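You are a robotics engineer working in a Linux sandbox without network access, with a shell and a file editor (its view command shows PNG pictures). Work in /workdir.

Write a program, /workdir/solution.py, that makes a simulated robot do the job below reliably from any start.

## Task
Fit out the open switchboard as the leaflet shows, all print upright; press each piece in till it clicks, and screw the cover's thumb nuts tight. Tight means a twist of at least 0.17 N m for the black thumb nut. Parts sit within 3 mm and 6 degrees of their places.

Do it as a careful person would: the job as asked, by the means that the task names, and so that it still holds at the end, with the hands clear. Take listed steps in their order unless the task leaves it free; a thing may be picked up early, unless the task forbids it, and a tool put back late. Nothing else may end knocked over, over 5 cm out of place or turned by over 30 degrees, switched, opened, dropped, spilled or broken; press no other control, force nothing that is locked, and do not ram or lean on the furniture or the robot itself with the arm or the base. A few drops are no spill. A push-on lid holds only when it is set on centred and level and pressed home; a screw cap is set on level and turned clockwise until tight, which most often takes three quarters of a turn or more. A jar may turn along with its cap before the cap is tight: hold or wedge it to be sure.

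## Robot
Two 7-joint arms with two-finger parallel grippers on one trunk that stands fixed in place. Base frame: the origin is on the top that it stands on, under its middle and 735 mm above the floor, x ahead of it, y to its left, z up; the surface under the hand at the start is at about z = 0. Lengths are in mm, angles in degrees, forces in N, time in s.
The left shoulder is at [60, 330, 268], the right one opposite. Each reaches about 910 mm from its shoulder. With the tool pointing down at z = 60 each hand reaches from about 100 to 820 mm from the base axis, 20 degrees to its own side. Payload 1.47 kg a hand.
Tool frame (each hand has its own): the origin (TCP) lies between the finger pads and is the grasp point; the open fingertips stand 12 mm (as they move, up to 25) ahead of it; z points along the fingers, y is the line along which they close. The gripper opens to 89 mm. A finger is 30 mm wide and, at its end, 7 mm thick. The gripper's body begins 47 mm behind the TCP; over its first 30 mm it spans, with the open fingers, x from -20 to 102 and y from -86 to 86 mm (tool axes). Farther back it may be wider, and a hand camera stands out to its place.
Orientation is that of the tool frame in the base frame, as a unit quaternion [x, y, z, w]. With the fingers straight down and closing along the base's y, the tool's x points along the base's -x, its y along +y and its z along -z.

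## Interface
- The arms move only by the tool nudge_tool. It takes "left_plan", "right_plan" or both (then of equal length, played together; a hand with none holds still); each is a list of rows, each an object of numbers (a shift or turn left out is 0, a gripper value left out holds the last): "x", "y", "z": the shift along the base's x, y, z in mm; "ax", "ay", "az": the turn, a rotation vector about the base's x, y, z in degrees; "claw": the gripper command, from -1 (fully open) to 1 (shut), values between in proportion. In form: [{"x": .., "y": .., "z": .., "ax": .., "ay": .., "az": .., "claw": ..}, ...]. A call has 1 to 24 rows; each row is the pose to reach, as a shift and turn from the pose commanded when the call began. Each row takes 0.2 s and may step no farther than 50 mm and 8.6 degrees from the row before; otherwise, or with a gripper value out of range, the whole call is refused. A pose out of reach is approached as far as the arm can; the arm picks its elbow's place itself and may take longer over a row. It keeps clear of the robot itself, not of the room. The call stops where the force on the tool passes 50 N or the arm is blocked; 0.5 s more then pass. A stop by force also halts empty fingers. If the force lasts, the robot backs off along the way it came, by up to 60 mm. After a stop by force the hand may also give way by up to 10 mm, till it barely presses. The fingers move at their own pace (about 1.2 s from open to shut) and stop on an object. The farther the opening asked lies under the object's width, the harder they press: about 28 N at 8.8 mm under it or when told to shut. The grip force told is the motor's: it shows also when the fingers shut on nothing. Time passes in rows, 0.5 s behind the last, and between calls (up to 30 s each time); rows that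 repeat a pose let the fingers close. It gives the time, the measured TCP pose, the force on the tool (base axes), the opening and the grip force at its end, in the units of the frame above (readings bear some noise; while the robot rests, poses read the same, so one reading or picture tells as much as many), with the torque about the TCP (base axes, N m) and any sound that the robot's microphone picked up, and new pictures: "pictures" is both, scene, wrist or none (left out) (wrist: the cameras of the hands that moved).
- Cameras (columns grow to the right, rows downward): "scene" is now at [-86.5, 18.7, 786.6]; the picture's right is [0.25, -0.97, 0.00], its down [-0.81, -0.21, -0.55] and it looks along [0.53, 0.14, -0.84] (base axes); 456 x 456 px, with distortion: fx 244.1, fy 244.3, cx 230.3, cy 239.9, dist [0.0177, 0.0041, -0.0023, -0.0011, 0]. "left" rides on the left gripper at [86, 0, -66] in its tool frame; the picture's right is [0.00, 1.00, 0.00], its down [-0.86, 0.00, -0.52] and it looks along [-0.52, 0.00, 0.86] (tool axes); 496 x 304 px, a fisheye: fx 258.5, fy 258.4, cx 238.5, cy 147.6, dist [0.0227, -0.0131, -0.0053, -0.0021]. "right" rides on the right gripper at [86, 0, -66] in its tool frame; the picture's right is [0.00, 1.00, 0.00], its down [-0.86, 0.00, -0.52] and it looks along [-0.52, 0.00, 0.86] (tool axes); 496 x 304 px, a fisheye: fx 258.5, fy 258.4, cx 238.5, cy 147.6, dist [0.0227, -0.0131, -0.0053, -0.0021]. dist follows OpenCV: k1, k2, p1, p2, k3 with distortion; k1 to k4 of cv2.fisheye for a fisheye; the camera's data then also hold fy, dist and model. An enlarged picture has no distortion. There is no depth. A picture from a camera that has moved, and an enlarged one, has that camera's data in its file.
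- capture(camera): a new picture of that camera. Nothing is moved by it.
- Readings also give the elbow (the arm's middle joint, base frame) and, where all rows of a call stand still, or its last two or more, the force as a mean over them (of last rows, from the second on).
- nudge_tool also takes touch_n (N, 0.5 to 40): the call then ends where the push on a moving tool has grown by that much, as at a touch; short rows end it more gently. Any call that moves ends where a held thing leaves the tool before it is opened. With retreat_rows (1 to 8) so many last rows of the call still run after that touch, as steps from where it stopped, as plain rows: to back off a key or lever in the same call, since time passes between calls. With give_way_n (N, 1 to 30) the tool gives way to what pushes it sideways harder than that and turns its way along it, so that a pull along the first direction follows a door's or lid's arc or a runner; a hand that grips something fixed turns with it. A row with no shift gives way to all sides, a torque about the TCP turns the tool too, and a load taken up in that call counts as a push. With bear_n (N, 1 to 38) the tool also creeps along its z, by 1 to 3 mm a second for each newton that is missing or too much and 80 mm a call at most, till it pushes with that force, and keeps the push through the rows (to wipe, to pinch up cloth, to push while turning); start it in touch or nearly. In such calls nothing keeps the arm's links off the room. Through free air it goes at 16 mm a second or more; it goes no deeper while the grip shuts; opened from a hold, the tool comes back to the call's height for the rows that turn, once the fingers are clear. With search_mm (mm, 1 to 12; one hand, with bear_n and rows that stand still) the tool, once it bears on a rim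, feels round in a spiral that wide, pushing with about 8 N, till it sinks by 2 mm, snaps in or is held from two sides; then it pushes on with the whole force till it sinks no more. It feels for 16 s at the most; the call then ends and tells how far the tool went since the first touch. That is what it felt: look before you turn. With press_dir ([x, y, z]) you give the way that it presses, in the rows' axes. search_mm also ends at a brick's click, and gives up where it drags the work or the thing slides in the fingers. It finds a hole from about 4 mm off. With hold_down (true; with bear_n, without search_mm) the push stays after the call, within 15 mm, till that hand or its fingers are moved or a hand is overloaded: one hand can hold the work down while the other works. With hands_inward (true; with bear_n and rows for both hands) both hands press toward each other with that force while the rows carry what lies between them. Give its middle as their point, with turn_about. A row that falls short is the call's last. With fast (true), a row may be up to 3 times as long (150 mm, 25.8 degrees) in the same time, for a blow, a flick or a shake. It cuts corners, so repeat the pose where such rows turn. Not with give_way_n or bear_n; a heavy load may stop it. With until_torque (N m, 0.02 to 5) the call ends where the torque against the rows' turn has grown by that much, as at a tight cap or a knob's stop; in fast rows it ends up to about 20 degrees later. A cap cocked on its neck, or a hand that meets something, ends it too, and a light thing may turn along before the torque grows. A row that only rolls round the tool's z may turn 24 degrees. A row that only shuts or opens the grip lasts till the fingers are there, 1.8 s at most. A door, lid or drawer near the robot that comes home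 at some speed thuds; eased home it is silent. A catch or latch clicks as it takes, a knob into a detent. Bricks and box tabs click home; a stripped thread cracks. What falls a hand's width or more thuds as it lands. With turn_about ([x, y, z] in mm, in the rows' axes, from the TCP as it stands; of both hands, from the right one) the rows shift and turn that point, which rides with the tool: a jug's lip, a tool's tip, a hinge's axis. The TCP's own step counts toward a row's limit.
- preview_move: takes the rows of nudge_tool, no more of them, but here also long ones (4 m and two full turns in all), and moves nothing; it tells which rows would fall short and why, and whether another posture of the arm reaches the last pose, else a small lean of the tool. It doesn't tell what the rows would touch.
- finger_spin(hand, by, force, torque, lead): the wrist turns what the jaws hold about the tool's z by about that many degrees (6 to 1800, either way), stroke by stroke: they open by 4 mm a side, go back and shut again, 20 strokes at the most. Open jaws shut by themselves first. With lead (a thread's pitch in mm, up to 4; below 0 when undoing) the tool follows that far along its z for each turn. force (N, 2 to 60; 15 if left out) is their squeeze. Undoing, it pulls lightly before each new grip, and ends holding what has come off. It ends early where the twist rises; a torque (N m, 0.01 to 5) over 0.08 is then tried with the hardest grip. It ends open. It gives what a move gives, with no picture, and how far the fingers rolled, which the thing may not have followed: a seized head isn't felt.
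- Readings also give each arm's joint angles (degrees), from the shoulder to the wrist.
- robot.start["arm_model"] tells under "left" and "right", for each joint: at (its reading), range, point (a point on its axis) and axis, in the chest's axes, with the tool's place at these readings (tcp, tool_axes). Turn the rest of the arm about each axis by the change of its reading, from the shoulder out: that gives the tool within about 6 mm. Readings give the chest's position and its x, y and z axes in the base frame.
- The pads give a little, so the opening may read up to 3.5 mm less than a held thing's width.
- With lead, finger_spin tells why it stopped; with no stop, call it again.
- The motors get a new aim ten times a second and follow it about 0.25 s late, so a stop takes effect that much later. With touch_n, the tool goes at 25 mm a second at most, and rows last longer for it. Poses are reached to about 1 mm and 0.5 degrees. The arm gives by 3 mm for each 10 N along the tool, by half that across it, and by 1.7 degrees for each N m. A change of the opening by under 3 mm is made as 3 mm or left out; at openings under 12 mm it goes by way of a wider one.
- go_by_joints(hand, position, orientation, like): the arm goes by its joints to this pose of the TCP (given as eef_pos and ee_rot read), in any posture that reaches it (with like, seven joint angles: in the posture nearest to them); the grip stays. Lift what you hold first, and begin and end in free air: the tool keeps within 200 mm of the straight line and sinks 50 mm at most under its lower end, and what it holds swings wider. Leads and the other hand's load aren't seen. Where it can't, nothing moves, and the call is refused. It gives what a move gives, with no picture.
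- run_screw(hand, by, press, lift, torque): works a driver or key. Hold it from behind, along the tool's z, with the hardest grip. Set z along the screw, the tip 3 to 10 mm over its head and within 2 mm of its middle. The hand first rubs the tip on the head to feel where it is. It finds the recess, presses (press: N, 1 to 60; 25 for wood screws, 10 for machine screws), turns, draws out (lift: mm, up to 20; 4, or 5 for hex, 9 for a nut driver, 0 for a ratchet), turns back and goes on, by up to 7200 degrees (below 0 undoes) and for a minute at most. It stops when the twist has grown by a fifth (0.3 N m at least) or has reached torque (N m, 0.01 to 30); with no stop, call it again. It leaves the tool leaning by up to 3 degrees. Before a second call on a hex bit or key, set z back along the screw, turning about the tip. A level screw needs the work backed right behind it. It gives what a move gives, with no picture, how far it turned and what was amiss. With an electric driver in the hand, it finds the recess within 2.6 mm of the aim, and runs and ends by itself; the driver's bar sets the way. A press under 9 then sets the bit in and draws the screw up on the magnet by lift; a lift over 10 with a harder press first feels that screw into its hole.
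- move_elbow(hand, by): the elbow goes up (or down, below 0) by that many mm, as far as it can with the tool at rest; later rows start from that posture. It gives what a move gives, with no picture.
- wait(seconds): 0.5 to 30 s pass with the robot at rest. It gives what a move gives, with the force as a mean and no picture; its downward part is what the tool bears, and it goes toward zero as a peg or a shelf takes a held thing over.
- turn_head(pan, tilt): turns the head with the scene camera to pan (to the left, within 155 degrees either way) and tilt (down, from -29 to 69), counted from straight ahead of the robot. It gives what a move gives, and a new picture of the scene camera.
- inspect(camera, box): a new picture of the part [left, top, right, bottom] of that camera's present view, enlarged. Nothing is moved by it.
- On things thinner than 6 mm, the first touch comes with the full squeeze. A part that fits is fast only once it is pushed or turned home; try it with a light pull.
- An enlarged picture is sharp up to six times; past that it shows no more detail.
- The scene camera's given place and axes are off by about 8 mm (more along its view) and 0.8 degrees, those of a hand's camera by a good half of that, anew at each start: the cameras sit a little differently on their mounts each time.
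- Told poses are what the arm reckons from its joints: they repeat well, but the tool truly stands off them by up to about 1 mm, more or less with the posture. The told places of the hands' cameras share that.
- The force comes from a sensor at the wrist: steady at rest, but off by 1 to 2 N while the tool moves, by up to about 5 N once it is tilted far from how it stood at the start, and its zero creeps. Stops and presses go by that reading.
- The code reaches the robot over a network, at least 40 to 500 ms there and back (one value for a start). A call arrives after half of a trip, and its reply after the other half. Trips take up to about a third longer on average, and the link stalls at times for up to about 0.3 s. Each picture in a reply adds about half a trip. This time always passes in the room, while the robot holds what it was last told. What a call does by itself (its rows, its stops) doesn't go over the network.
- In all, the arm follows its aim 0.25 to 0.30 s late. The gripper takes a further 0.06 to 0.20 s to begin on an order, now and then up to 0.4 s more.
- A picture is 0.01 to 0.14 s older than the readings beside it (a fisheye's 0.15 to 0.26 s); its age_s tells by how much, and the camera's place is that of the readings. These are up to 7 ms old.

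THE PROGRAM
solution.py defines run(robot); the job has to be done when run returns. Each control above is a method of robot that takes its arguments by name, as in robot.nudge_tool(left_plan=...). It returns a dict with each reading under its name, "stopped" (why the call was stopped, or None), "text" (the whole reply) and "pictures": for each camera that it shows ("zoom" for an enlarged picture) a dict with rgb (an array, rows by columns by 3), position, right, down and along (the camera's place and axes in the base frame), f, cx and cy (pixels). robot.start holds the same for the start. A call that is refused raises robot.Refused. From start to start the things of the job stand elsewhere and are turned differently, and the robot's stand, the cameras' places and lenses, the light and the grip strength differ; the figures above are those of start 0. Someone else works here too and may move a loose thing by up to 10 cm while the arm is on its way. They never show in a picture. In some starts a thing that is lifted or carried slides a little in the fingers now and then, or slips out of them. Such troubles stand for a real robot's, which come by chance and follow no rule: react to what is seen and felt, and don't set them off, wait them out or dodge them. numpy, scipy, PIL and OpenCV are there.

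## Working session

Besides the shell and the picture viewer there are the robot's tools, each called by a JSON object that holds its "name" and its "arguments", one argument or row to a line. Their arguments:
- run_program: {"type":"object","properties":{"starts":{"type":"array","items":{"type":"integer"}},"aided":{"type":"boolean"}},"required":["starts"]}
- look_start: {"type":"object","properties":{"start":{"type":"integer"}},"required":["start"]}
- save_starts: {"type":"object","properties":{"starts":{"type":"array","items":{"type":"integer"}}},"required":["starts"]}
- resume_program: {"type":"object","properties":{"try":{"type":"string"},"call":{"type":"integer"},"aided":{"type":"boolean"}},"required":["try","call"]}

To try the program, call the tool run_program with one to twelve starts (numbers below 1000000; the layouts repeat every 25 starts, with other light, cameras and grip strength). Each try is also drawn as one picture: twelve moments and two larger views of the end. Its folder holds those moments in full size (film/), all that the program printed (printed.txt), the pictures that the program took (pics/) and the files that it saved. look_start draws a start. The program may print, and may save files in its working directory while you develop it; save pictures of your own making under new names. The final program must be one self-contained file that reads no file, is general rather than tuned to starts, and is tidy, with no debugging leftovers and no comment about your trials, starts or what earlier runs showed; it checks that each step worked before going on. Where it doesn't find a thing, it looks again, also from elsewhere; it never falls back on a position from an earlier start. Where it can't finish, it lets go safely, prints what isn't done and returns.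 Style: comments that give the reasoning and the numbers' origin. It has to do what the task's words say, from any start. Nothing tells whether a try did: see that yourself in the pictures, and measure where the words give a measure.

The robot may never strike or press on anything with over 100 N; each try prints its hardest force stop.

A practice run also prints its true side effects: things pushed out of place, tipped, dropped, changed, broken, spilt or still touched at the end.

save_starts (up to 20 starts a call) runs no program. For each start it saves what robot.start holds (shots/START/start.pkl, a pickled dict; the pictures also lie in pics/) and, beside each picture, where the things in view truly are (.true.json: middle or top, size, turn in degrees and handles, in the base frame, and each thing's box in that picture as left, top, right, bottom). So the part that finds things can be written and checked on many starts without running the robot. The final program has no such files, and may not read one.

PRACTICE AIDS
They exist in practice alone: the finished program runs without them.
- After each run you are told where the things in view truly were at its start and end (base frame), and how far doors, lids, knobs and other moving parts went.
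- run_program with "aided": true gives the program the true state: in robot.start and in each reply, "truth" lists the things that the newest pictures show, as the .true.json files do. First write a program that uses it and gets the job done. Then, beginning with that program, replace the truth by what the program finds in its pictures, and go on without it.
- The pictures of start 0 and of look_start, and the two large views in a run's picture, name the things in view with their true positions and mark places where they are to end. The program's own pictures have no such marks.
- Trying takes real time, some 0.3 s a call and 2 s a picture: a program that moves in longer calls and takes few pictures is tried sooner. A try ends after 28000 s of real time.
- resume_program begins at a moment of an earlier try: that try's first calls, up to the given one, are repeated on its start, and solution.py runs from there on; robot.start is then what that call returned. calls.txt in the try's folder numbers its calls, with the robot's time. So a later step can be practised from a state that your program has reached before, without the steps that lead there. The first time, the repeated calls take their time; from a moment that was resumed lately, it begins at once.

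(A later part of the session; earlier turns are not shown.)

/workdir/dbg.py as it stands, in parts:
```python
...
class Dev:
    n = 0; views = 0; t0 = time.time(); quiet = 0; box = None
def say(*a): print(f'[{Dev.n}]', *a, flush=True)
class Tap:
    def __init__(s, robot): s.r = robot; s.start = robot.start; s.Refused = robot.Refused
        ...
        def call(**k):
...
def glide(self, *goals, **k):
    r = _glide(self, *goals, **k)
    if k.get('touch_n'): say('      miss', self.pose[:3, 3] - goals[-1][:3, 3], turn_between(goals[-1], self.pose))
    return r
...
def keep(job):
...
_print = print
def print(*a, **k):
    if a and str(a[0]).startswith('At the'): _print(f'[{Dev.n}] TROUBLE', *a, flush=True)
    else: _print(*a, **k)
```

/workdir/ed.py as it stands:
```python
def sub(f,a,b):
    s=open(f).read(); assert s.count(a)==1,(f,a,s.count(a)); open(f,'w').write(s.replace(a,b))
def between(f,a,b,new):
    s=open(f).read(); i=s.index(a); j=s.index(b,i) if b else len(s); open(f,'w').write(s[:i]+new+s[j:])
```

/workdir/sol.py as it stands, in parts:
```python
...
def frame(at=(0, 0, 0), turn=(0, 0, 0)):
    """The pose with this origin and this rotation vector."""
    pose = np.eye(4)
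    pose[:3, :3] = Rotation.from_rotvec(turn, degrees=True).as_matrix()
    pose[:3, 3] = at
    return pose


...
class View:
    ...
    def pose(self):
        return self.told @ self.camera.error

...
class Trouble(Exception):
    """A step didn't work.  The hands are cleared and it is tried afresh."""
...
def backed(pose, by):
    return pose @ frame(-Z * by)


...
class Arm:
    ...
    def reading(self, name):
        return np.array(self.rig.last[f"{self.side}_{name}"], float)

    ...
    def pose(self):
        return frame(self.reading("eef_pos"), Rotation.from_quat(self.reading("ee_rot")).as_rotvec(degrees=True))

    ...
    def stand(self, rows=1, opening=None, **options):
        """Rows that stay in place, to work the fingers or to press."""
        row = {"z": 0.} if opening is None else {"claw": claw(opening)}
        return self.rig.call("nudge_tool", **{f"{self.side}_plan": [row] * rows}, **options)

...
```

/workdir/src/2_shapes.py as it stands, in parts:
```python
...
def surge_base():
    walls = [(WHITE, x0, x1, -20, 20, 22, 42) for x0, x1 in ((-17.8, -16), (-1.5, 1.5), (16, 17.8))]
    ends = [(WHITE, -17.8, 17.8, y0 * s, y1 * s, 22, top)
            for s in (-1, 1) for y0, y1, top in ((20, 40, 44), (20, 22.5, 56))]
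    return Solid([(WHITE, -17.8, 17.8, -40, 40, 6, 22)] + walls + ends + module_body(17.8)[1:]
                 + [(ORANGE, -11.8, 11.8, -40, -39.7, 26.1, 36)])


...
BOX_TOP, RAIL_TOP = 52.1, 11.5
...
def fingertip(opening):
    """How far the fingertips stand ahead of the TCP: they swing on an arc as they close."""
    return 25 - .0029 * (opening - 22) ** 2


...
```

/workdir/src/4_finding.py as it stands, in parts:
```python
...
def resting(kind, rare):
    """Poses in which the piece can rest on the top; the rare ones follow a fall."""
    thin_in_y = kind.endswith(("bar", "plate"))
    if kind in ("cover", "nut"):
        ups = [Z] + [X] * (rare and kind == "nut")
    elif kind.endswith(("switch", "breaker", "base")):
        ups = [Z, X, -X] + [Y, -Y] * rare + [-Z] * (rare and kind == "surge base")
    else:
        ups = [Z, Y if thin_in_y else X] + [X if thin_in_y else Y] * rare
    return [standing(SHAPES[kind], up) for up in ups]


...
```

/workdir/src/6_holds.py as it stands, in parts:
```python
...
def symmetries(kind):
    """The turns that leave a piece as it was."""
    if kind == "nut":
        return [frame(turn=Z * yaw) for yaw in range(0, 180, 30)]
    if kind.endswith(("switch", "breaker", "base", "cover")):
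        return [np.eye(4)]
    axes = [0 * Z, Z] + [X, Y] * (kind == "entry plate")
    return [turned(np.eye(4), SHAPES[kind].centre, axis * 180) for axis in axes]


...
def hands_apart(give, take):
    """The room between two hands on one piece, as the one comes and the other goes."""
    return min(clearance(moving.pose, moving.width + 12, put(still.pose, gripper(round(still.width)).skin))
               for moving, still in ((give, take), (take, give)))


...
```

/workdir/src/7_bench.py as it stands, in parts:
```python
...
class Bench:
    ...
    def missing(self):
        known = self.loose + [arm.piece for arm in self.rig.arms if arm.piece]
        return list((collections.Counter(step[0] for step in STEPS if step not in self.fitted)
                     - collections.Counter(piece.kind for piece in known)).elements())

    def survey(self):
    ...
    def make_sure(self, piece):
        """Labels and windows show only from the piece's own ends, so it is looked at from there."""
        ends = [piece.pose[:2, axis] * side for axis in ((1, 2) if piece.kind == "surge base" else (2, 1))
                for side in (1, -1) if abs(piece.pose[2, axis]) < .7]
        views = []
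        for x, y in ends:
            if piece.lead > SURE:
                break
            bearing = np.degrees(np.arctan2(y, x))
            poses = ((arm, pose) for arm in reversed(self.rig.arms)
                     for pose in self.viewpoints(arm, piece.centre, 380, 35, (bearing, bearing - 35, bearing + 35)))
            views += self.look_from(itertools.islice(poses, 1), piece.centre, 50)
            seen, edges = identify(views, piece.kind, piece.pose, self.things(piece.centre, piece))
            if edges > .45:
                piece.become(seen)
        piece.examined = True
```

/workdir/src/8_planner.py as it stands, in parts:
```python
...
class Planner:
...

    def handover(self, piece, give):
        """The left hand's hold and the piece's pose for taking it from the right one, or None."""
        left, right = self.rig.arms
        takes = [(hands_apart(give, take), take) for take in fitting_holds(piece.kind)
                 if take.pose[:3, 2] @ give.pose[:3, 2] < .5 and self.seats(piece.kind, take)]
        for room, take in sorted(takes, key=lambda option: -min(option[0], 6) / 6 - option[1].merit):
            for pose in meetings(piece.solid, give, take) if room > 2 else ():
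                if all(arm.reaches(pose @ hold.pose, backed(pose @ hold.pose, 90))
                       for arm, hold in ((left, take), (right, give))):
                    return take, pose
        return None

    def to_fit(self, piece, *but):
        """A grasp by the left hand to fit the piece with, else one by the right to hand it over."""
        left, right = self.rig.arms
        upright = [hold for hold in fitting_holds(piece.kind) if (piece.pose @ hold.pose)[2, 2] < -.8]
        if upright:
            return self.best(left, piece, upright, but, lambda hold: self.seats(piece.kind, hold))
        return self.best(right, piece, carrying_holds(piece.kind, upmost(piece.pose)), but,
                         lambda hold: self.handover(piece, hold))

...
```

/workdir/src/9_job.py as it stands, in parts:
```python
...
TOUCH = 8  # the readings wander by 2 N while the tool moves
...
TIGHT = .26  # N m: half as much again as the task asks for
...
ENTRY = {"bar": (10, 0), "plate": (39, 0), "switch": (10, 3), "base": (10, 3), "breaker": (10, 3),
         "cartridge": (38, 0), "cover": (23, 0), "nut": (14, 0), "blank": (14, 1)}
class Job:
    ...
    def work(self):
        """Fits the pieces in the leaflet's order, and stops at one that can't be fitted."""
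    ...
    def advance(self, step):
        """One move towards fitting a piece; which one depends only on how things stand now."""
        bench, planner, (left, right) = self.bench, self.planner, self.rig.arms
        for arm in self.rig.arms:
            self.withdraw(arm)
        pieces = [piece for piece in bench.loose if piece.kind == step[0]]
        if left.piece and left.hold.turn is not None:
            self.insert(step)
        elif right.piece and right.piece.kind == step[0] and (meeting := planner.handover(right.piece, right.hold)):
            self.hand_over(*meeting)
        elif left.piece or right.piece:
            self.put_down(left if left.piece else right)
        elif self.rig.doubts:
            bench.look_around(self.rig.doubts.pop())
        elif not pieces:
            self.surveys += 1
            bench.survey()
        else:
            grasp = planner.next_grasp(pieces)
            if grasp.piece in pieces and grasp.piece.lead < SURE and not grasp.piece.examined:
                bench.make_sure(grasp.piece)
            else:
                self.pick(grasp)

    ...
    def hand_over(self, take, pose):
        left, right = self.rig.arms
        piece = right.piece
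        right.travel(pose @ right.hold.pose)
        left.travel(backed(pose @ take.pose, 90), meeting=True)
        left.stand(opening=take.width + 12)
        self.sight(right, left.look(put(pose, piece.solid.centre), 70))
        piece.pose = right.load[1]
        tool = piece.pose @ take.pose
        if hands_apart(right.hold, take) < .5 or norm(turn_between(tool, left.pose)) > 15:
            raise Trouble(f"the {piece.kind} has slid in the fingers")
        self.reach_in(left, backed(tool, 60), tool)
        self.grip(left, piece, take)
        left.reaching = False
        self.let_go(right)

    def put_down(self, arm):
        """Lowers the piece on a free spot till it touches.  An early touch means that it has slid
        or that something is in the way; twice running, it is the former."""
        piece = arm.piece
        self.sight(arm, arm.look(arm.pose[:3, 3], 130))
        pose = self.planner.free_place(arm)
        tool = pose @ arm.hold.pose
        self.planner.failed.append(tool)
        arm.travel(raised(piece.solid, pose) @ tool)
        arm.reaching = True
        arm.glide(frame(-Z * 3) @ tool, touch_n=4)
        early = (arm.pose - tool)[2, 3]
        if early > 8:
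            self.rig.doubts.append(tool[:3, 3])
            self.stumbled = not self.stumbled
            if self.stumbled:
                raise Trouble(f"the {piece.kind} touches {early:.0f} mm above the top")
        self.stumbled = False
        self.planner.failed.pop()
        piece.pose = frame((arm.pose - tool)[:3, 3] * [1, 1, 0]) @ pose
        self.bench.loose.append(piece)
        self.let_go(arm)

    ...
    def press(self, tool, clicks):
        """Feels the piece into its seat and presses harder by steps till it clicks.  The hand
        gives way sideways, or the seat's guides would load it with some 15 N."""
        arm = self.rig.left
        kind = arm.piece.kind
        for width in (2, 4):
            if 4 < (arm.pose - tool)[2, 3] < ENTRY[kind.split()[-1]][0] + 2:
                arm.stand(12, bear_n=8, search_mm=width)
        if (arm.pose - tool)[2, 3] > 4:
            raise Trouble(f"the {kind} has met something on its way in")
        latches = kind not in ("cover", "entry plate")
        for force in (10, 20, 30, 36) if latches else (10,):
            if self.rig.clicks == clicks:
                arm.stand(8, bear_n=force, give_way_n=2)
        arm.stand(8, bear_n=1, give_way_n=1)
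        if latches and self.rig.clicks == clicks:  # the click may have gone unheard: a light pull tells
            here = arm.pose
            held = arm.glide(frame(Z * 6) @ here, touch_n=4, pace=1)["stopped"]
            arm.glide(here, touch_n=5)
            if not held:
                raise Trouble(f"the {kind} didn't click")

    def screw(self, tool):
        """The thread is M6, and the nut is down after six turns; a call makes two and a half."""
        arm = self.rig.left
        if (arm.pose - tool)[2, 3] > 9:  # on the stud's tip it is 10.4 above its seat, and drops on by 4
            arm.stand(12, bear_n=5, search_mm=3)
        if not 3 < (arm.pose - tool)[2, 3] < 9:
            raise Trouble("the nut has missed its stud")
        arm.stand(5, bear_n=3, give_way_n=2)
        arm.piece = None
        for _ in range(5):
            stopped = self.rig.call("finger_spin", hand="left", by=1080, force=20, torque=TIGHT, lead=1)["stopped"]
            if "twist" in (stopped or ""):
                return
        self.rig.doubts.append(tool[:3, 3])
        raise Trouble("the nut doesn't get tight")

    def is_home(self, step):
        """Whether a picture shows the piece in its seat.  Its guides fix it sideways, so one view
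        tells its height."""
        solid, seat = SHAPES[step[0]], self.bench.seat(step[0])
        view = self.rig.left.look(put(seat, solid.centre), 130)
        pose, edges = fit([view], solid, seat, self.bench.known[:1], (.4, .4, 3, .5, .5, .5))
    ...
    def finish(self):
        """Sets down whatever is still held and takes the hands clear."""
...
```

```bash
cd /workdir && cat ed.py && cat > e1.py <<'E'
from ed import *
sub('src/2_shapes.py','''[(ORANGE, -11.8, 11.8, -40, -39.7, 26.1, 36)])''','''[(ORANGE, -11.8, 11.8, 39.7 * s, 40 * s, 26.1, 36) for s in (-1, 1)])''')
sub('src/4_finding.py','''    elif kind.endswith(("switch", "breaker", "base")):
        ups = [Z, X, -X] + [Y, -Y] * rare + [-Z] * (rare and kind == "surge base")
''','''    elif kind.endswith(("switch", "breaker")):
        ups = [Z, X, -X] + [Y, -Y] * rare
    elif kind == "surge base":
        ups = [Z, X] + [Y, -Z] * rare
''')
sub('src/4_finding.py','''    if kind.endswith(("switch", "breaker", "base", "cover")):
        half_turn = frame(turn=Z * 180)
    elif kind not in ("entry plate", "nut"):  # these look the same either way up
''','''    if kind.endswith(("switch", "breaker", "cover")):
        half_turn = frame(turn=Z * 180)
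    elif kind.endswith(("bar", "cartridge", "blank")):  # these look much the same either way up
''')
sub('src/6_holds.py','''("switch", "breaker", "base", "cover")):
        return [np.eye(4)]''','''("switch", "breaker", "cover")):
        return [np.eye(4)]''')
sub('src/7_bench.py','''        """Labels and windows show only from the piece's own ends, so it is looked at from there."""
        ends = [piece.pose[:2, axis] * side for axis in ((1, 2) if piece.kind == "surge base" else (2, 1))
                for side in (1, -1) if abs(piece.pose[2, axis]) < .7]
''','''        """Windows and screws show only from the piece's own ends, so it is looked at from there."""
        ends = [piece.pose[:2, axis] * side for axis in (2, 1) for side in (1, -1) if abs(piece.pose[2, axis]) < .7]
''')
sub('src/8_planner.py','''    def handover(self, piece, give):
        """The left hand's hold and the piece's pose for taking it from the right one, or None."""''','''    def handover(self, piece, give, least_room):
        """The left hand's hold and the piece's pose for taking it from the right one, or None."""''')
sub('src/8_planner.py','if room > 2 else ():','if room > least_room else ():')
sub('src/8_planner.py','lambda hold: self.handover(piece, hold))','lambda hold: self.handover(piece, hold, 4))')
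sub('src/9_job.py','planner.handover(right.piece, right.hold)):','planner.handover(right.piece, right.hold, 1)):')
sub('src/9_job.py','''        tool = piece.pose @ take.pose
        if hands_apart(right.hold, take) < .5 or''','''        # The left hand takes a shorter bite if the right one has come nearer.
        take = take._replace(pose=backed(take.pose, np.clip(3 - hands_apart(right.hold, take), 0, 4)))
        tool = piece.pose @ take.pose
        if hands_apart(right.hold, take) < 1 or''')
between('src/9_job.py','''        for width in (2, 4):''','''        latches = kind''','''        guided = 17 if kind == "cartridge" else 4  # its pocket grips it for 20 mm, with some 8 N
        for width in (2, 4):
            if self.rig.clicks == clicks and guided < (arm.pose - tool)[2, 3] < ENTRY[kind.split()[-1]][0] + 2:
                arm.stand(12, bear_n=8, search_mm=width)
        if self.rig.clicks == clicks and (arm.pose - tool)[2, 3] > guided:
            raise Trouble(f"the {kind} has met something on its way in")
''')
between('src/9_job.py','''        arm.piece = None
        for _ in range(5):''','''        self.rig.doubts.append(tool[:3, 3])
        raise Trouble("the nut doesn't''','''        arm.piece = None
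        # The fingers follow the nut only part of the way: lower than 6 mm under its top at the
        # end, they would meet the main switch's corner as they open.
        upper = frame(Z * (BOX_TOP + 15 + fingertip(25) - tool[2, 3])) @ tool
        for _ in range(6):
            stopped = self.rig.call("finger_spin", hand="left", by=1080, force=20, torque=TIGHT, lead=.5)["stopped"]
            if "twist" in (stopped or ""):
                return
            if abs(arm.reading("opening") - 36) > 4:
                arm.stand(opening=36)
            if norm((arm.pose - upper)[:3, 3]) > 1.5:
                arm.glide(frame((upper - arm.pose)[:3, 3]) @ arm.pose, touch_n=TOUCH)
''')
sub('dbg.py',"def say(*a): print(f'[{Dev.n}]', *a, flush=True)","""def say(*a):
    with open('log.txt', 'a') as f: _print(f'[{Dev.n}]', *a, file=f)""")
sub('dbg.py',"_print(f'[{Dev.n}] TROUBLE', *a, flush=True)","say('TROUBLE', *a); Dev.troubles += 1")
sub('dbg.py',"quiet = 0;","quiet = troubles = 0;")
E
python3 e1.py && cat > x1.py <<'E'
def run(robot):
    robot = Tap(robot)
    job = Job(robot)
    try: job.work(); job.finish()
    except Exception: say(traceback.format_exc()); print('CRASH')
    print('fitted', len(job.bench.fitted), 'troubles', Dev.troubles, f'real {time.time() - Dev.t0:.0f}')
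E
cat > x4.py <<'E'
def run(robot):
    robot = Tap(robot)
    job = Job(robot)
    try: job.bench.survey(); keep(job)
    except Exception: say(traceback.format_exc()); print('CRASH')
    print('missing', job.bench.missing(), f'real {time.time() - Dev.t0:.0f}')
E
./build.sh x4.py; python3 -c "import solution"; cat tv.py
```

```text
def sub(f,a,b):
    s=open(f).read(); assert s.count(a)==1,(f,a,s.count(a)); open(f,'w').write(s.replace(a,b))
def between(f,a,b,new):
    s=open(f).read(); i=s.index(a); j=s.index(b,i) if b else len(s); open(f,'w').write(s[:i]+new+s[j:])
"""offline helpers"""
import pickle,glob,time,sys,cv2,numpy as np,mont
from sol import *
np.set_printoptions(precision=2,suppress=True,linewidth=200)
def load(d):
    cams={'left':Camera(),'right':Camera()};V=[]
    for f in sorted(glob.glob(d+'/[lr]?.pkl')):
        r=pickle.load(open(f,'rb'));p,R=r['tool'];v=View(r['pictures']['zoom'],cams[r['hand']],[(gripper(89),from_axes(p,*R.T))]);v.name=f[-6:-4];V.append(v)
    for c in cams.values(): c.balance([v for v in V if v.camera is c])
    return V,cams
PAL=np.array([(150,110,70),(255,255,255),(0,0,0),(255,130,0),(255,0,0),(255,255,0),(0,200,0),(0,80,255),(170,190,120),(120,0,60),(255,0,255)],np.uint8)
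def classes(v): return PAL[v.colours[...,:METAL].argmax(2)][:,:,::-1].copy()
def draw(v,things,k=2,col=(255,0,255)):
    im=cv2.resize(v.rgb[:,:,::-1],None,fx=k,fy=k,interpolation=cv2.INTER_CUBIC)
    for s,T in things:
        P=put(T,s.edges[0]);P=P[v.sees(P,list(things))]
        for q in v.project(P)[0]: cv2.circle(im,(int((q[0]+.5)*k*16-8),int((q[1]+.5)*k*16-8)),12,col,-1,cv2.LINE_AA,4)
    return im
from lay import truth
NAMES={'grey front cover':'cover','cable entry plate':'entry plate','red main switch':'main switch','black leakage switch':'leakage switch','surge protector base':'surge base','orange surge cartridge':'cartridge','green circuit breaker':'green breaker','blue circuit breaker':'blue breaker','yellow circuit breaker':'yellow breaker','blue neutral bar':'blue bar','green earth bar':'green bar','black thumb nut':'nut'}
WANT=['blue bar','green bar','entry plate','main switch','leakage switch','surge base']+['cartridge']*2+['green breaker','blue breaker','yellow breaker']*2+['cover']+['nut','blank']*2
def loadcal(d):
    V,c=load(d);b,e=pickle.load(open('cal.pkl','rb'))[d]
    for h in c:c[h].error=e[h]
    return V,c,b
def isTrue(s,kind,pose):
    c=put(pose,SHAPES[kind].centre)
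    return any(NAMES[t['name']]==kind and norm(c-t['centre'])<5 for t in truth(s%25))
```

{"name": "run_program", "arguments": {
  "starts": [37,38,39,40,41,42,43,45,46,47,48,49]
}}

```text
start 37: the program ran to its end; ended at 54 s after 39 calls; force stops 0; side effects: none; picture: runs/025_start37/film.png
truly, at the start (base frame, mm): grey front cover middle [739.0, 618.0, 11.0], turned 135.0 degrees; cable entry plate middle [583.0, 394.0, 21.0], turned -157.0 degrees; red main switch middle [437.0, -46.0, 18.0], turned -131.0 degrees; black leakage switch middle [295.0, 58.0, 18.0], turned 34.0 degrees; surge protector base middle [290.0, 321.0, 18.0], turned 140.0 degrees; orange surge cartridge middle [194.0, 296.0, 7.0], turned 108.0 degrees; orange surge cartridge middle [352.0, -17.0, 7.0], turned -146.0 degrees; green circuit breaker middle [461.0, 49.0, 38.0], turned 41.0 degrees; green circuit breaker middle [284.0, 173.0, 38.0], turned 46.0 degrees; blue circuit breaker middle [496.0, 74.0, 38.0], turned 48.0 degrees; yellow circuit breaker middle [387.0, 117.0, 38.0], turned 37.0 degrees; blue circuit breaker middle [414.0, 159.0, 38.0], turned 45.0 degrees; yellow circuit breaker middle [321.0, 207.0, 38.0], turned 50.0 degrees; blue neutral bar middle [637.0, 126.0, 5.0], turned 33.0 degrees; green earth bar middle [567.0, 162.0, 5.0], turned -127.0 degrees; black thumb nut middle [693.0, 256.0, 9.0], turned -98.0 degrees
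truly, at the end (base frame, mm): grey front cover middle [739.0, 618.0, 11.0], turned 135.0 degrees; cable entry plate middle [583.0, 394.0, 21.0], turned -157.0 degrees; red main switch middle [437.0, -46.0, 18.0], turned -131.0 degrees; black leakage switch middle [295.0, 58.0, 18.0], turned 34.0 degrees; surge protector base middle [290.0, 321.0, 18.0], turned 140.0 degrees; orange surge cartridge middle [194.0, 296.0, 7.0], turned 108.0 degrees; orange surge cartridge middle [352.0, -17.0, 7.0], turned -146.0 degrees; green circuit breaker middle [461.0, 49.0, 38.0], turned 41.0 degrees; green circuit breaker middle [284.0, 173.0, 38.0], turned 46.0 degrees; blue circuit breaker middle [496.0, 74.0, 38.0], turned 48.0 degrees; yellow circuit breaker middle [387.0, 117.0, 38.0], turned 37.0 degrees; blue circuit breaker middle [414.0, 159.0, 38.0], turned 45.0 degrees; yellow circuit breaker middle [321.0, 207.0, 38.0], turned 50.0 degrees; blue neutral bar middle [637.0, 126.0, 5.0], turned 33.0 degrees; green earth bar middle [567.0, 162.0, 5.0], turned -127.0 degrees; black thumb nut middle [693.0, 256.0, 9.0], turned -98.0 degrees
missing [] real 140

start 38: the program ran to its end; ended at 58 s after 39 calls; force stops 0; side effects: none; picture: runs/025_start38/film.png
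truly, at the start (base frame, mm): grey front cover middle [787.0, 547.0, 11.0], turned 135.0 degrees; cable entry plate middle [706.0, 399.0, 17.0], turned 76.0 degrees; red main switch middle [345.0, 69.0, 38.0], turned 23.0 degrees; black leakage switch middle [317.0, 6.0, 38.0], turned 45.0 degrees; surge protector base middle [160.0, 193.0, 18.0], turned -46.0 degrees; orange surge cartridge middle [447.0, -27.0, 7.0], turned -41.0 degrees; orange surge cartridge middle [359.0, -124.0, 7.0], turned -104.0 degrees; green circuit breaker middle [465.0, 41.0, 38.0], turned 49.0 degrees; green circuit breaker middle [266.0, 239.0, 38.0], turned 39.0 degrees; blue circuit breaker middle [504.0, 86.0, 38.0], turned 18.0 degrees; yellow circuit breaker middle [384.0, 130.0, 38.0], turned 49.0 degrees; blue circuit breaker middle [414.0, 159.0, 38.0], turned 45.0 degrees; yellow circuit breaker middle [313.0, 292.0, 38.0], turned 19.0 degrees; blue neutral bar middle [555.0, 138.0, 5.0], turned -92.0 degrees; green earth bar middle [359.0, 389.0, 5.0], turned -153.0 degrees; black thumb nut middle [668.0, 268.0, 9.0], turned 3.0 degrees
truly, at the end (base frame, mm): grey front cover middle [787.0, 547.0, 11.0], turned 135.0 degrees; cable entry plate middle [706.0, 399.0, 17.0], turned 76.0 degrees; red main switch middle [345.0, 69.0, 38.0], turned 23.0 degrees; black leakage switch middle [317.0, 6.0, 38.0], turned 45.0 degrees; surge protector base middle [160.0, 193.0, 18.0], turned -46.0 degrees; orange surge cartridge middle [447.0, -27.0, 7.0], turned -41.0 degrees; orange surge cartridge middle [359.0, -124.0, 7.0], turned -104.0 degrees; green circuit breaker middle [465.0, 41.0, 38.0], turned 49.0 degrees; green circuit breaker middle [266.0, 239.0, 38.0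], turned 39.0 degrees; blue circuit breaker middle [504.0, 86.0, 38.0], turned 18.0 degrees; yellow circuit breaker middle [384.0, 130.0, 38.0], turned 49.0 degrees; blue circuit breaker middle [414.0, 159.0, 38.0], turned 45.0 degrees; yellow circuit breaker middle [313.0, 292.0, 38.0], turned 19.0 degrees; blue neutral bar middle [555.0, 138.0, 5.0], turned -92.0 degrees; green earth bar middle [359.0, 389.0, 5.0], turned -153.0 degrees; black thumb nut middle [668.0, 268.0, 9.0], turned 3.0 degrees
missing [] real 156

start 39: the program ran to its end; ended at 56 s after 39 calls; force stops 0; side effects: none; picture: runs/025_start39/film.png
truly, at the start (base frame, mm): grey front cover middle [784.0, 527.0, 11.0], turned 129.0 degrees; cable entry plate middle [477.0, 384.0, 21.0], turned 57.0 degrees; red main switch middle [330.0, 101.0, 38.0], turned 33.0 degrees; black leakage switch middle [287.0, -90.0, 18.0], turned -137.0 degrees; surge protector base middle [142.0, 103.0, 18.0], turned 30.0 degrees; orange surge cartridge middle [183.0, 216.0, 7.0], turned -13.0 degrees; orange surge cartridge middle [360.0, -33.0, 7.0], turned -150.0 degrees; green circuit breaker middle [478.0, 36.0, 38.0], turned 39.0 degrees; green circuit breaker middle [302.0, 212.0, 38.0], turned 45.0 degrees; blue circuit breaker middle [512.0, 78.0, 38.0], turned 37.0 degrees; yellow circuit breaker middle [403.0, 114.0, 38.0], turned 42.0 degrees; blue circuit breaker middle [411.0, 166.0, 38.0], turned 46.0 degrees; yellow circuit breaker middle [320.0, 257.0, 38.0], turned 58.0 degrees; blue neutral bar middle [601.0, 158.0, 5.0], turned -48.0 degrees; green earth bar middle [659.0, 271.0, 5.0], turned -124.0 degrees; black thumb nut middle [693.0, 393.0, 9.0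], turned 64.0 degrees
truly, at the end (base frame, mm): grey front cover middle [784.0, 527.0, 11.0], turned 129.0 degrees; cable entry plate middle [477.0, 384.0, 21.0], turned 57.0 degrees; red main switch middle [330.0, 101.0, 38.0], turned 33.0 degrees; black leakage switch middle [287.0, -90.0, 18.0], turned -137.0 degrees; surge protector base middle [142.0, 103.0, 18.0], turned 30.0 degrees; orange surge cartridge middle [183.0, 216.0, 7.0], turned -13.0 degrees; orange surge cartridge middle [360.0, -33.0, 7.0], turned -150.0 degrees; green circuit breaker middle [478.0, 36.0, 38.0], turned 39.0 degrees; green circuit breaker middle [302.0, 212.0, 38.0], turned 45.0 degrees; blue circuit breaker middle [512.0, 78.0, 38.0], turned 37.0 degrees; yellow circuit breaker middle [403.0, 114.0, 38.0], turned 42.0 degrees; blue circuit breaker middle [411.0, 166.0, 38.0], turned 46.0 degrees; yellow circuit breaker middle [320.0, 257.0, 38.0], turned 58.0 degrees; blue neutral bar middle [601.0, 158.0, 5.0], turned -48.0 degrees; green earth bar middle [659.0, 271.0, 5.0], turned -124.0 degrees; black thumb nut middle [693.0, 393.0, 9.0], turned 64.0 degrees
missing [] real 138

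start 40: the program ran to its end; ended at 66 s after 39 calls; force stops 0; side effects: none; picture: runs/025_start40/film.png
truly, at the start (base frame, mm): grey front cover middle [693.0, 674.0, 11.0], turned 133.0 degrees; cable entry plate middle [778.0, 376.0, 17.0], turned 140.0 degrees; red main switch middle [281.0, 155.0, 38.0], turned 35.0 degrees; black leakage switch middle [106.0, 227.0, 18.0], turned 131.0 degrees; surge protector base middle [276.0, 21.0, 18.0], turned 78.0 degrees; orange surge cartridge middle [446.0, 4.0, 7.0], turned 135.0 degrees; orange surge cartridge middle [319.0, -125.0, 7.0], turned 12.0 degrees; green circuit breaker middle [366.0, 62.0, 38.0], turned 11.0 degrees; green circuit breaker middle [305.0, 362.0, 38.0], turned 8.0 degrees; blue circuit breaker middle [534.0, 109.0, 38.0], turned 30.0 degrees; yellow circuit breaker middle [392.0, 122.0, 38.0], turned 44.0 degrees; blue circuit breaker middle [421.0, 161.0, 38.0], turned 46.0 degrees; yellow circuit breaker middle [346.0, 257.0, 38.0], turned 34.0 degrees; blue neutral bar middle [605.0, 215.0, 5.0], turned 72.0 degrees; green earth bar middle [674.0, 303.0, 5.0], turned -90.0 degrees; black thumb nut middle [665.0, 513.0, 9.0], turned 5.0 degrees
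truly, at the end (base frame, mm): grey front cover middle [693.0, 674.0, 11.0], turned 133.0 degrees; cable entry plate middle [778.0, 376.0, 17.0], turned 140.0 degrees; red main switch middle [281.0, 155.0, 38.0], turned 35.0 degrees; black leakage switch middle [106.0, 227.0, 18.0], turned 131.0 degrees; surge protector base middle [276.0, 21.0, 18.0], turned 78.0 degrees; orange surge cartridge middle [446.0, 4.0, 7.0], turned 135.0 degrees; orange surge cartridge middle [319.0, -125.0, 7.0], turned 12.0 degrees; green circuit breaker middle [366.0, 62.0, 38.0], turned 11.0 degrees; green circuit breaker middle [305.0, 362.0, 38.0], turned 8.0 degrees; blue circuit breaker middle [534.0, 109.0, 38.0], turned 30.0 degrees; yellow circuit breaker middle [392.0, 122.0, 38.0], turned 44.0 degrees; blue circuit breaker middle [421.0, 161.0, 38.0], turned 46.0 degrees; yellow circuit breaker middle [346.0, 257.0, 38.0], turned 34.0 degrees; blue neutral bar middle [605.0, 215.0, 5.0], turned 72.0 degrees; green earth bar middle [674.0, 303.0, 5.0], turned -90.0 degrees; black thumb nut middle [665.0, 513.0, 9.0], turned 5.0 degrees
missing [] real 145

start 41: the program ran to its end; ended at 59 s after 39 calls; force stops 0; side effects: none; picture: runs/025_start41/film.png
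truly, at the start (base frame, mm): grey front cover middle [696.0, 629.0, 11.0], turned 140.0 degrees; cable entry plate middle [684.0, 340.0, 17.0], turned -128.0 degrees; red main switch middle [92.0, 212.0, 18.0], turned 54.0 degrees; black leakage switch middle [384.0, -24.0, 18.0], turned 133.0 degrees; surge protector base middle [235.0, 269.0, 18.0], turned -176.0 degrees; orange surge cartridge middle [160.0, 159.0, 7.0], turned -126.0 degrees; orange surge cartridge middle [253.0, 110.0, 7.0], turned 61.0 degrees; green circuit breaker middle [344.0, 83.0, 38.0], turned 62.0 degrees; green circuit breaker middle [290.0, 189.0, 38.0], turned 46.0 degrees; blue circuit breaker middle [458.0, 48.0, 38.0], turned 27.0 degrees; yellow circuit breaker middle [390.0, 125.0, 38.0], turned 49.0 degrees; blue circuit breaker middle [435.0, 165.0, 38.0], turned 17.0 degrees; yellow circuit breaker middle [337.0, 224.0, 38.0], turned 42.0 degrees; blue neutral bar middle [635.0, 251.0, 5.0], turned -54.0 degrees; green earth bar middle [584.0, 175.0, 5.0], turned 83.0 degrees; black thumb nut middle [709.0, 419.0, 9.0], turned -24.0 degrees
truly, at the end (base frame, mm): grey front cover middle [696.0, 629.0, 11.0], turned 140.0 degrees; cable entry plate middle [684.0, 340.0, 17.0], turned -128.0 degrees; red main switch middle [92.0, 212.0, 18.0], turned 54.0 degrees; black leakage switch middle [384.0, -24.0, 18.0], turned 133.0 degrees; surge protector base middle [235.0, 269.0, 18.0], turned -176.0 degrees; orange surge cartridge middle [160.0, 159.0, 7.0], turned -126.0 degrees; orange surge cartridge middle [253.0, 110.0, 7.0], turned 61.0 degrees; green circuit breaker middle [344.0, 83.0, 38.0], turned 62.0 degrees; green circuit breaker middle [290.0, 189.0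, 38.0], turned 46.0 degrees; blue circuit breaker middle [458.0, 48.0, 38.0], turned 27.0 degrees; yellow circuit breaker middle [390.0, 125.0, 38.0], turned 49.0 degrees; blue circuit breaker middle [435.0, 165.0, 38.0], turned 17.0 degrees; yellow circuit breaker middle [337.0, 224.0, 38.0], turned 42.0 degrees; blue neutral bar middle [635.0, 251.0, 5.0], turned -54.0 degrees; green earth bar middle [584.0, 175.0, 5.0], turned 83.0 degrees; black thumb nut middle [709.0, 419.0, 9.0], turned -24.0 degrees
missing [] real 158

start 42: the program ran to its end; ended at 55 s after 39 calls; force stops 0; side effects: none; picture: runs/025_start42/film.png
truly, at the start (base frame, mm): grey front cover middle [755.0, 577.0, 11.0], turned 127.0 degrees; cable entry plate middle [577.0, 137.0, 17.0], turned 134.0 degrees; red main switch middle [275.0, 144.0, 38.0], turned 15.0 degrees; black leakage switch middle [409.0, -17.0, 18.0], turned -14.0 degrees; surge protector base middle [161.0, 81.0, 18.0], turned 137.0 degrees; orange surge cartridge middle [323.0, 36.0, 7.0], turned -26.0 degrees; orange surge cartridge middle [75.0, 212.0, 7.0], turned 147.0 degrees; green circuit breaker middle [471.0, 52.0, 38.0], turned 49.0 degrees; green circuit breaker middle [232.0, 263.0, 38.0], turned 25.0 degrees; blue circuit breaker middle [500.0, 99.0, 38.0], turned 69.0 degrees; yellow circuit breaker middle [369.0, 94.0, 38.0], turned 51.0 degrees; blue circuit breaker middle [419.0, 159.0, 38.0], turned 35.0 degrees; yellow circuit breaker middle [305.0, 283.0, 38.0], turned 47.0 degrees; blue neutral bar middle [658.0, 278.0, 5.0], turned -130.0 degrees; green earth bar middle [330.0, -103.0, 5.0], turned 145.0 degrees; black thumb nut middle [619.0, 301.0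, 9.0], turned -48.0 degrees
truly, at the end (base frame, mm): grey front cover middle [755.0, 577.0, 11.0], turned 127.0 degrees; cable entry plate middle [577.0, 137.0, 17.0], turned 134.0 degrees; red main switch middle [275.0, 144.0, 38.0], turned 15.0 degrees; black leakage switch middle [409.0, -17.0, 18.0], turned -14.0 degrees; surge protector base middle [161.0, 81.0, 18.0], turned 137.0 degrees; orange surge cartridge middle [323.0, 36.0, 7.0], turned -26.0 degrees; orange surge cartridge middle [75.0, 212.0, 7.0], turned 147.0 degrees; green circuit breaker middle [471.0, 52.0, 38.0], turned 49.0 degrees; green circuit breaker middle [232.0, 263.0, 38.0], turned 25.0 degrees; blue circuit breaker middle [500.0, 99.0, 38.0], turned 69.0 degrees; yellow circuit breaker middle [369.0, 94.0, 38.0], turned 51.0 degrees; blue circuit breaker middle [419.0, 159.0, 38.0], turned 35.0 degrees; yellow circuit breaker middle [305.0, 283.0, 38.0], turned 47.0 degrees; blue neutral bar middle [658.0, 278.0, 5.0], turned -130.0 degrees; green earth bar middle [330.0, -103.0, 5.0], turned 145.0 degrees; black thumb nut middle [619.0, 301.0, 9.0], turned -48.0 degrees
missing [] real 150

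start 43: the program ran to its end; ended at 56 s after 39 calls; force stops 0; side effects: none; picture: runs/025_start43/film.png
truly, at the start (base frame, mm): grey front cover middle [765.0, 586.0, 11.0], turned 132.0 degrees; cable entry plate middle [760.0, 274.0, 17.0], turned 18.0 degrees; red main switch middle [410.0, 15.0, 38.0], turned 60.0 degrees; black leakage switch middle [334.0, -39.0, 38.0], turned 10.0 degrees; surge protector base middle [267.0, 154.0, 28.0], turned 45.0 degrees; orange surge cartridge middle [250.0, 86.0, 7.0], turned 115.0 degrees; orange surge cartridge middle [214.0, 276.0, 7.0], turned -39.0 degrees; green circuit breaker middle [488.0, 160.0, 38.0], turned 65.0 degrees; green circuit breaker middle [302.0, 203.0, 38.0], turned 45.0 degrees; blue circuit breaker middle [487.0, 66.0, 38.0], turned 52.0 degrees; yellow circuit breaker middle [355.0, 103.0, 38.0], turned 46.0 degrees; blue circuit breaker middle [406.0, 131.0, 38.0], turned 44.0 degrees; yellow circuit breaker middle [329.0, 269.0, 38.0], turned 39.0 degrees; blue neutral bar middle [592.0, 157.0, 5.0], turned -170.0 degrees; green earth bar middle [660.0, 302.0, 5.0], turned -46.0 degrees; black thumb nut middle [732.0, 427.0, 9.0], turned 151.0 degrees
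truly, at the end (base frame, mm): grey front cover middle [765.0, 586.0, 11.0], turned 132.0 degrees; cable entry plate middle [760.0, 274.0, 17.0], turned 18.0 degrees; red main switch middle [410.0, 15.0, 38.0], turned 60.0 degrees; black leakage switch middle [334.0, -39.0, 38.0], turned 10.0 degrees; surge protector base middle [267.0, 154.0, 28.0], turned 45.0 degrees; orange surge cartridge middle [250.0, 86.0, 7.0], turned 115.0 degrees; orange surge cartridge middle [214.0, 276.0, 7.0], turned -39.0 degrees; green circuit breaker middle [488.0, 160.0, 38.0], turned 65.0 degrees; green circuit breaker middle [302.0, 203.0, 38.0], turned 45.0 degrees; blue circuit breaker middle [487.0, 66.0, 38.0], turned 52.0 degrees; yellow circuit breaker middle [355.0, 103.0, 38.0], turned 46.0 degrees; blue circuit breaker middle [406.0, 131.0, 38.0], turned 44.0 degrees; yellow circuit breaker middle [329.0, 269.0, 38.0], turned 39.0 degrees; blue neutral bar middle [592.0, 157.0, 5.0], turned -170.0 degrees; green earth bar middle [660.0, 302.0, 5.0], turned -46.0 degrees; black thumb nut middle [732.0, 427.0, 9.0], turned 151.0 degrees
missing [] real 164

start 45: the program ran to its end; ended at 57 s after 39 calls; force stops 0; side effects: none; picture: runs/025_start45/film.png
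truly, at the start (base frame, mm): grey front cover middle [739.0, 564.0, 11.0], turned -44.0 degrees; cable entry plate middle [441.0, 363.0, 21.0], turned 37.0 degrees; red main switch middle [359.0, -73.0, 18.0], turned 179.0 degrees; black leakage switch middle [274.0, 54.0, 18.0], turned 0.0 degrees; surge protector base middle [133.0, 91.0, 18.0], turned 62.0 degrees; orange surge cartridge middle [184.0, 220.0, 7.0], turned -133.0 degrees; orange surge cartridge middle [551.0, 133.0, 7.0], turned -158.0 degrees; green circuit breaker middle [419.0, 31.0, 38.0], turned 40.0 degrees; green circuit breaker middle [310.0, 209.0, 38.0], turned 45.0 degrees; blue circuit breaker middle [475.0, 56.0, 38.0], turned 14.0 degrees; yellow circuit breaker middle [347.0, 109.0, 38.0], turned 39.0 degrees; blue circuit breaker middle [387.0, 136.0, 38.0], turned 53.0 degrees; yellow circuit breaker middle [384.0, 199.0, 38.0], turned 47.0 degrees; blue neutral bar middle [586.0, 228.0, 5.0], turned 65.0 degrees; green earth bar middle [698.0, 230.0, 5.0], turned -9.0 degrees; black thumb nut middle [637.0, 278.0, 9.0], turned -69.0 degrees
truly, at the end (base frame, mm): grey front cover middle [739.0, 564.0, 11.0], turned -44.0 degrees; cable entry plate middle [441.0, 363.0, 21.0], turned 37.0 degrees; red main switch middle [359.0, -73.0, 18.0], turned 179.0 degrees; black leakage switch middle [274.0, 54.0, 18.0], turned 0.0 degrees; surge protector base middle [133.0, 91.0, 18.0], turned 62.0 degrees; orange surge cartridge middle [184.0, 220.0, 7.0], turned -133.0 degrees; orange surge cartridge middle [551.0, 133.0, 7.0], turned -158.0 degrees; green circuit breaker middle [419.0, 31.0, 38.0], turned 40.0 degrees; green circuit breaker middle [310.0, 209.0, 38.0],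 turned 45.0 degrees; blue circuit breaker middle [475.0, 56.0, 38.0], turned 14.0 degrees; yellow circuit breaker middle [347.0, 109.0, 38.0], turned 39.0 degrees; blue circuit breaker middle [387.0, 136.0, 38.0], turned 53.0 degrees; yellow circuit breaker middle [384.0, 199.0, 38.0], turned 47.0 degrees; blue neutral bar middle [586.0, 228.0, 5.0], turned 65.0 degrees; green earth bar middle [698.0, 230.0, 5.0], turned -9.0 degrees; black thumb nut middle [637.0, 278.0, 9.0], turned -69.0 degrees
missing [] real 158

start 46: the program ran to its end; ended at 65 s after 39 calls; force stops 0; side effects: none; picture: runs/025_start46/film.png
truly, at the start (base frame, mm): grey front cover middle [785.0, 515.0, 11.0], turned 136.0 degrees; cable entry plate middle [778.0, 306.0, 20.0], turned -76.0 degrees; red main switch middle [242.0, 149.0, 18.0], turned 135.0 degrees; black leakage switch middle [357.0, 35.0, 38.0], turned 44.0 degrees; surge protector base middle [171.0, 209.0, 18.0], turned 145.0 degrees; orange surge cartridge middle [410.0, -38.0, 7.0], turned -176.0 degrees; orange surge cartridge middle [260.0, 23.0, 7.0], turned 156.0 degrees; green circuit breaker middle [455.0, 62.0, 38.0], turned 41.0 degrees; green circuit breaker middle [316.0, 199.0, 38.0], turned 46.0 degrees; blue circuit breaker middle [491.0, 81.0, 38.0], turned 45.0 degrees; yellow circuit breaker middle [387.0, 132.0, 38.0], turned 50.0 degrees; blue circuit breaker middle [414.0, 159.0, 38.0], turned 45.0 degrees; yellow circuit breaker middle [252.0, 306.0, 38.0], turned 48.0 degrees; blue neutral bar middle [488.0, 168.0, 5.0], turned -33.0 degrees; green earth bar middle [563.0, 211.0, 5.0], turned 151.0 degrees; black thumb nut middle [665.0, 348.0, 9.0],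 turned -113.0 degrees
truly, at the end (base frame, mm): grey front cover middle [785.0, 515.0, 11.0], turned 136.0 degrees; cable entry plate middle [778.0, 306.0, 20.0], turned -76.0 degrees; red main switch middle [242.0, 149.0, 18.0], turned 135.0 degrees; black leakage switch middle [357.0, 35.0, 38.0], turned 44.0 degrees; surge protector base middle [171.0, 209.0, 18.0], turned 145.0 degrees; orange surge cartridge middle [410.0, -38.0, 7.0], turned -176.0 degrees; orange surge cartridge middle [260.0, 23.0, 7.0], turned 156.0 degrees; green circuit breaker middle [455.0, 62.0, 38.0], turned 41.0 degrees; green circuit breaker middle [316.0, 199.0, 38.0], turned 46.0 degrees; blue circuit breaker middle [491.0, 81.0, 38.0], turned 45.0 degrees; yellow circuit breaker middle [387.0, 132.0, 38.0], turned 50.0 degrees; blue circuit breaker middle [414.0, 159.0, 38.0], turned 45.0 degrees; yellow circuit breaker middle [252.0, 306.0, 38.0], turned 48.0 degrees; blue neutral bar middle [488.0, 168.0, 5.0], turned -33.0 degrees; green earth bar middle [563.0, 211.0, 5.0], turned 151.0 degrees; black thumb nut middle [665.0, 348.0, 9.0], turned -113.0 degrees
missing [] real 169

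start 47: the program ran to its end; ended at 59 s after 39 calls; force stops 0; side effects: none; picture: runs/025_start47/film.png
truly, at the start (base frame, mm): grey front cover middle [807.0, 559.0, 11.0], turned 134.0 degrees; cable entry plate middle [725.0, 422.0, 17.0], turned 122.0 degrees; red main switch middle [276.0, 22.0, 18.0], turned -122.0 degrees; black leakage switch middle [359.0, -76.0, 18.0], turned -62.0 degrees; surge protector base middle [226.0, 206.0, 28.0], turned 36.0 degrees; orange surge cartridge middle [267.0, 135.0, 7.0], turned -134.0 degrees; orange surge cartridge middle [649.0, 260.0, 7.0], turned -146.0 degrees; green circuit breaker middle [459.0, 38.0, 38.0], turned 33.0 degrees; green circuit breaker middle [317.0, 303.0, 38.0], turned 44.0 degrees; blue circuit breaker middle [499.0, 92.0, 38.0], turned 40.0 degrees; yellow circuit breaker middle [371.0, 144.0, 38.0], turned 47.0 degrees; blue circuit breaker middle [430.0, 195.0, 38.0], turned 34.0 degrees; yellow circuit breaker middle [336.0, 237.0, 38.0], turned 45.0 degrees; blue neutral bar middle [760.0, 299.0, 5.0], turned 47.0 degrees; green earth bar middle [204.0, 323.0, 5.0], turned 160.0 degrees; black thumb nut middle [689.0, 388.0, 9.0], turned 80.0 degrees
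truly, at the end (base frame, mm): grey front cover middle [807.0, 559.0, 11.0], turned 134.0 degrees; cable entry plate middle [725.0, 422.0, 17.0], turned 122.0 degrees; red main switch middle [276.0, 22.0, 18.0], turned -122.0 degrees; black leakage switch middle [359.0, -76.0, 18.0], turned -62.0 degrees; surge protector base middle [226.0, 206.0, 28.0], turned 36.0 degrees; orange surge cartridge middle [267.0, 135.0, 7.0], turned -134.0 degrees; orange surge cartridge middle [649.0, 260.0, 7.0], turned -146.0 degrees; green circuit breaker middle [459.0, 38.0, 38.0], turned 33.0 degrees; green circuit breaker middle [317.0, 303.0, 38.0], turned 44.0 degrees; blue circuit breaker middle [499.0, 92.0, 38.0], turned 40.0 degrees; yellow circuit breaker middle [371.0, 144.0, 38.0], turned 47.0 degrees; blue circuit breaker middle [430.0, 195.0, 38.0], turned 34.0 degrees; yellow circuit breaker middle [336.0, 237.0, 38.0], turned 45.0 degrees; blue neutral bar middle [760.0, 299.0, 5.0], turned 47.0 degrees; green earth bar middle [204.0, 323.0, 5.0], turned 160.0 degrees; black thumb nut middle [689.0, 388.0, 9.0], turned 80.0 degrees
missing [] real 135

start 48: the program ran to its end; ended at 59 s after 39 calls; force stops 0; side effects: none; picture: runs/025_start48/film.png
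truly, at the start (base frame, mm): grey front cover middle [696.0, 633.0, 11.0], turned -49.0 degrees; cable entry plate middle [640.0, 440.0, 21.0], turned 136.0 degrees; red main switch middle [360.0, -59.0, 18.0], turned 166.0 degrees; black leakage switch middle [108.0, 90.0, 18.0], turned 55.0 degrees; surge protector base middle [180.0, 235.0, 18.0], turned -122.0 degrees; orange surge cartridge middle [336.0, 62.0, 7.0], turned 153.0 degrees; orange surge cartridge middle [278.0, 4.0, 7.0], turned 48.0 degrees; green circuit breaker middle [435.0, 10.0, 38.0], turned 53.0 degrees; green circuit breaker middle [389.0, 240.0, 38.0], turned 48.0 degrees; blue circuit breaker middle [459.0, 63.0, 38.0], turned 32.0 degrees; yellow circuit breaker middle [367.0, 134.0, 38.0], turned 44.0 degrees; blue circuit breaker middle [401.0, 149.0, 38.0], turned 46.0 degrees; yellow circuit breaker middle [301.0, 220.0, 38.0], turned 52.0 degrees; blue neutral bar middle [573.0, 133.0, 5.0], turned 0.0 degrees; green earth bar middle [468.0, 153.0, 5.0], turned 166.0 degrees; black thumb nut middle [621.0, 297.0, 9.0], turned -167.0 degrees
truly, at the end (base frame, mm): grey front cover middle [696.0, 633.0, 11.0], turned -49.0 degrees; cable entry plate middle [640.0, 440.0, 21.0], turned 136.0 degrees; red main switch middle [360.0, -59.0, 18.0], turned 166.0 degrees; black leakage switch middle [108.0, 90.0, 18.0], turned 55.0 degrees; surge protector base middle [180.0, 235.0, 18.0], turned -122.0 degrees; orange surge cartridge middle [336.0, 62.0, 7.0], turned 153.0 degrees; orange surge cartridge middle [278.0, 4.0, 7.0], turned 48.0 degrees; green circuit breaker middle [435.0, 10.0, 38.0], turned 53.0 degrees; green circuit breaker middle [389.0, 240.0, 38.0],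 turned 48.0 degrees; blue circuit breaker middle [459.0, 63.0, 38.0], turned 32.0 degrees; yellow circuit breaker middle [367.0, 134.0, 38.0], turned 44.0 degrees; blue circuit breaker middle [401.0, 149.0, 38.0], turned 46.0 degrees; yellow circuit breaker middle [301.0, 220.0, 38.0], turned 52.0 degrees; blue neutral bar middle [573.0, 133.0, 5.0], turned 0.0 degrees; green earth bar middle [468.0, 153.0, 5.0], turned 166.0 degrees; black thumb nut middle [621.0, 297.0, 9.0], turned -167.0 degrees
missing [] real 142

start 49: the program ran to its end; ended at 73 s after 39 calls; force stops 0; side effects: none; picture: runs/025_start49/film.png
truly, at the start (base frame, mm): grey front cover middle [772.0, 568.0, 11.0], turned 138.0 degrees; cable entry plate middle [847.0, 350.0, 17.0], turned 62.0 degrees; red main switch middle [150.0, 227.0, 18.0], turned -26.0 degrees; black leakage switch middle [357.0, 31.0, 18.0], turned 49.0 degrees; surge protector base middle [223.0, 193.0, 28.0], turned 44.0 degrees; orange surge cartridge middle [606.0, 230.0, 7.0], turned -150.0 degrees; orange surge cartridge middle [295.0, -4.0, 7.0], turned -81.0 degrees; green circuit breaker middle [456.0, 50.0, 38.0], turned 35.0 degrees; green circuit breaker middle [287.0, 221.0, 38.0], turned 47.0 degrees; blue circuit breaker middle [501.0, 83.0, 38.0], turned 30.0 degrees; yellow circuit breaker middle [380.0, 142.0, 38.0], turned 44.0 degrees; blue circuit breaker middle [425.0, 163.0, 38.0], turned 58.0 degrees; yellow circuit breaker middle [328.0, 239.0, 38.0], turned 35.0 degrees; blue neutral bar middle [386.0, -68.0, 5.0], turned 32.0 degrees; green earth bar middle [571.0, 148.0, 5.0], turned -97.0 degrees; black thumb nut middle [656.0, 490.0, 9.0], turned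 9.0 degrees
truly, at the end (base frame, mm): grey front cover middle [772.0, 568.0, 11.0], turned 138.0 degrees; cable entry plate middle [847.0, 350.0, 17.0], turned 62.0 degrees; red main switch middle [150.0, 227.0, 18.0], turned -26.0 degrees; black leakage switch middle [357.0, 31.0, 18.0], turned 49.0 degrees; surge protector base middle [223.0, 193.0, 28.0], turned 44.0 degrees; orange surge cartridge middle [606.0, 230.0, 7.0], turned -150.0 degrees; orange surge cartridge middle [295.0, -4.0, 7.0], turned -81.0 degrees; green circuit breaker middle [456.0, 50.0, 38.0], turned 35.0 degrees; green circuit breaker middle [287.0, 221.0, 38.0], turned 47.0 degrees; blue circuit breaker middle [501.0, 83.0, 38.0], turned 30.0 degrees; yellow circuit breaker middle [380.0, 142.0, 38.0], turned 44.0 degrees; blue circuit breaker middle [425.0, 163.0, 38.0], turned 58.0 degrees; yellow circuit breaker middle [328.0, 239.0, 38.0], turned 35.0 degrees; blue neutral bar middle [386.0, -68.0, 5.0], turned 32.0 degrees; green earth bar middle [571.0, 148.0, 5.0], turned -97.0 degrees; black thumb nut middle [656.0, 490.0, 9.0], turned 9.0 degrees
missing [] real 164
```

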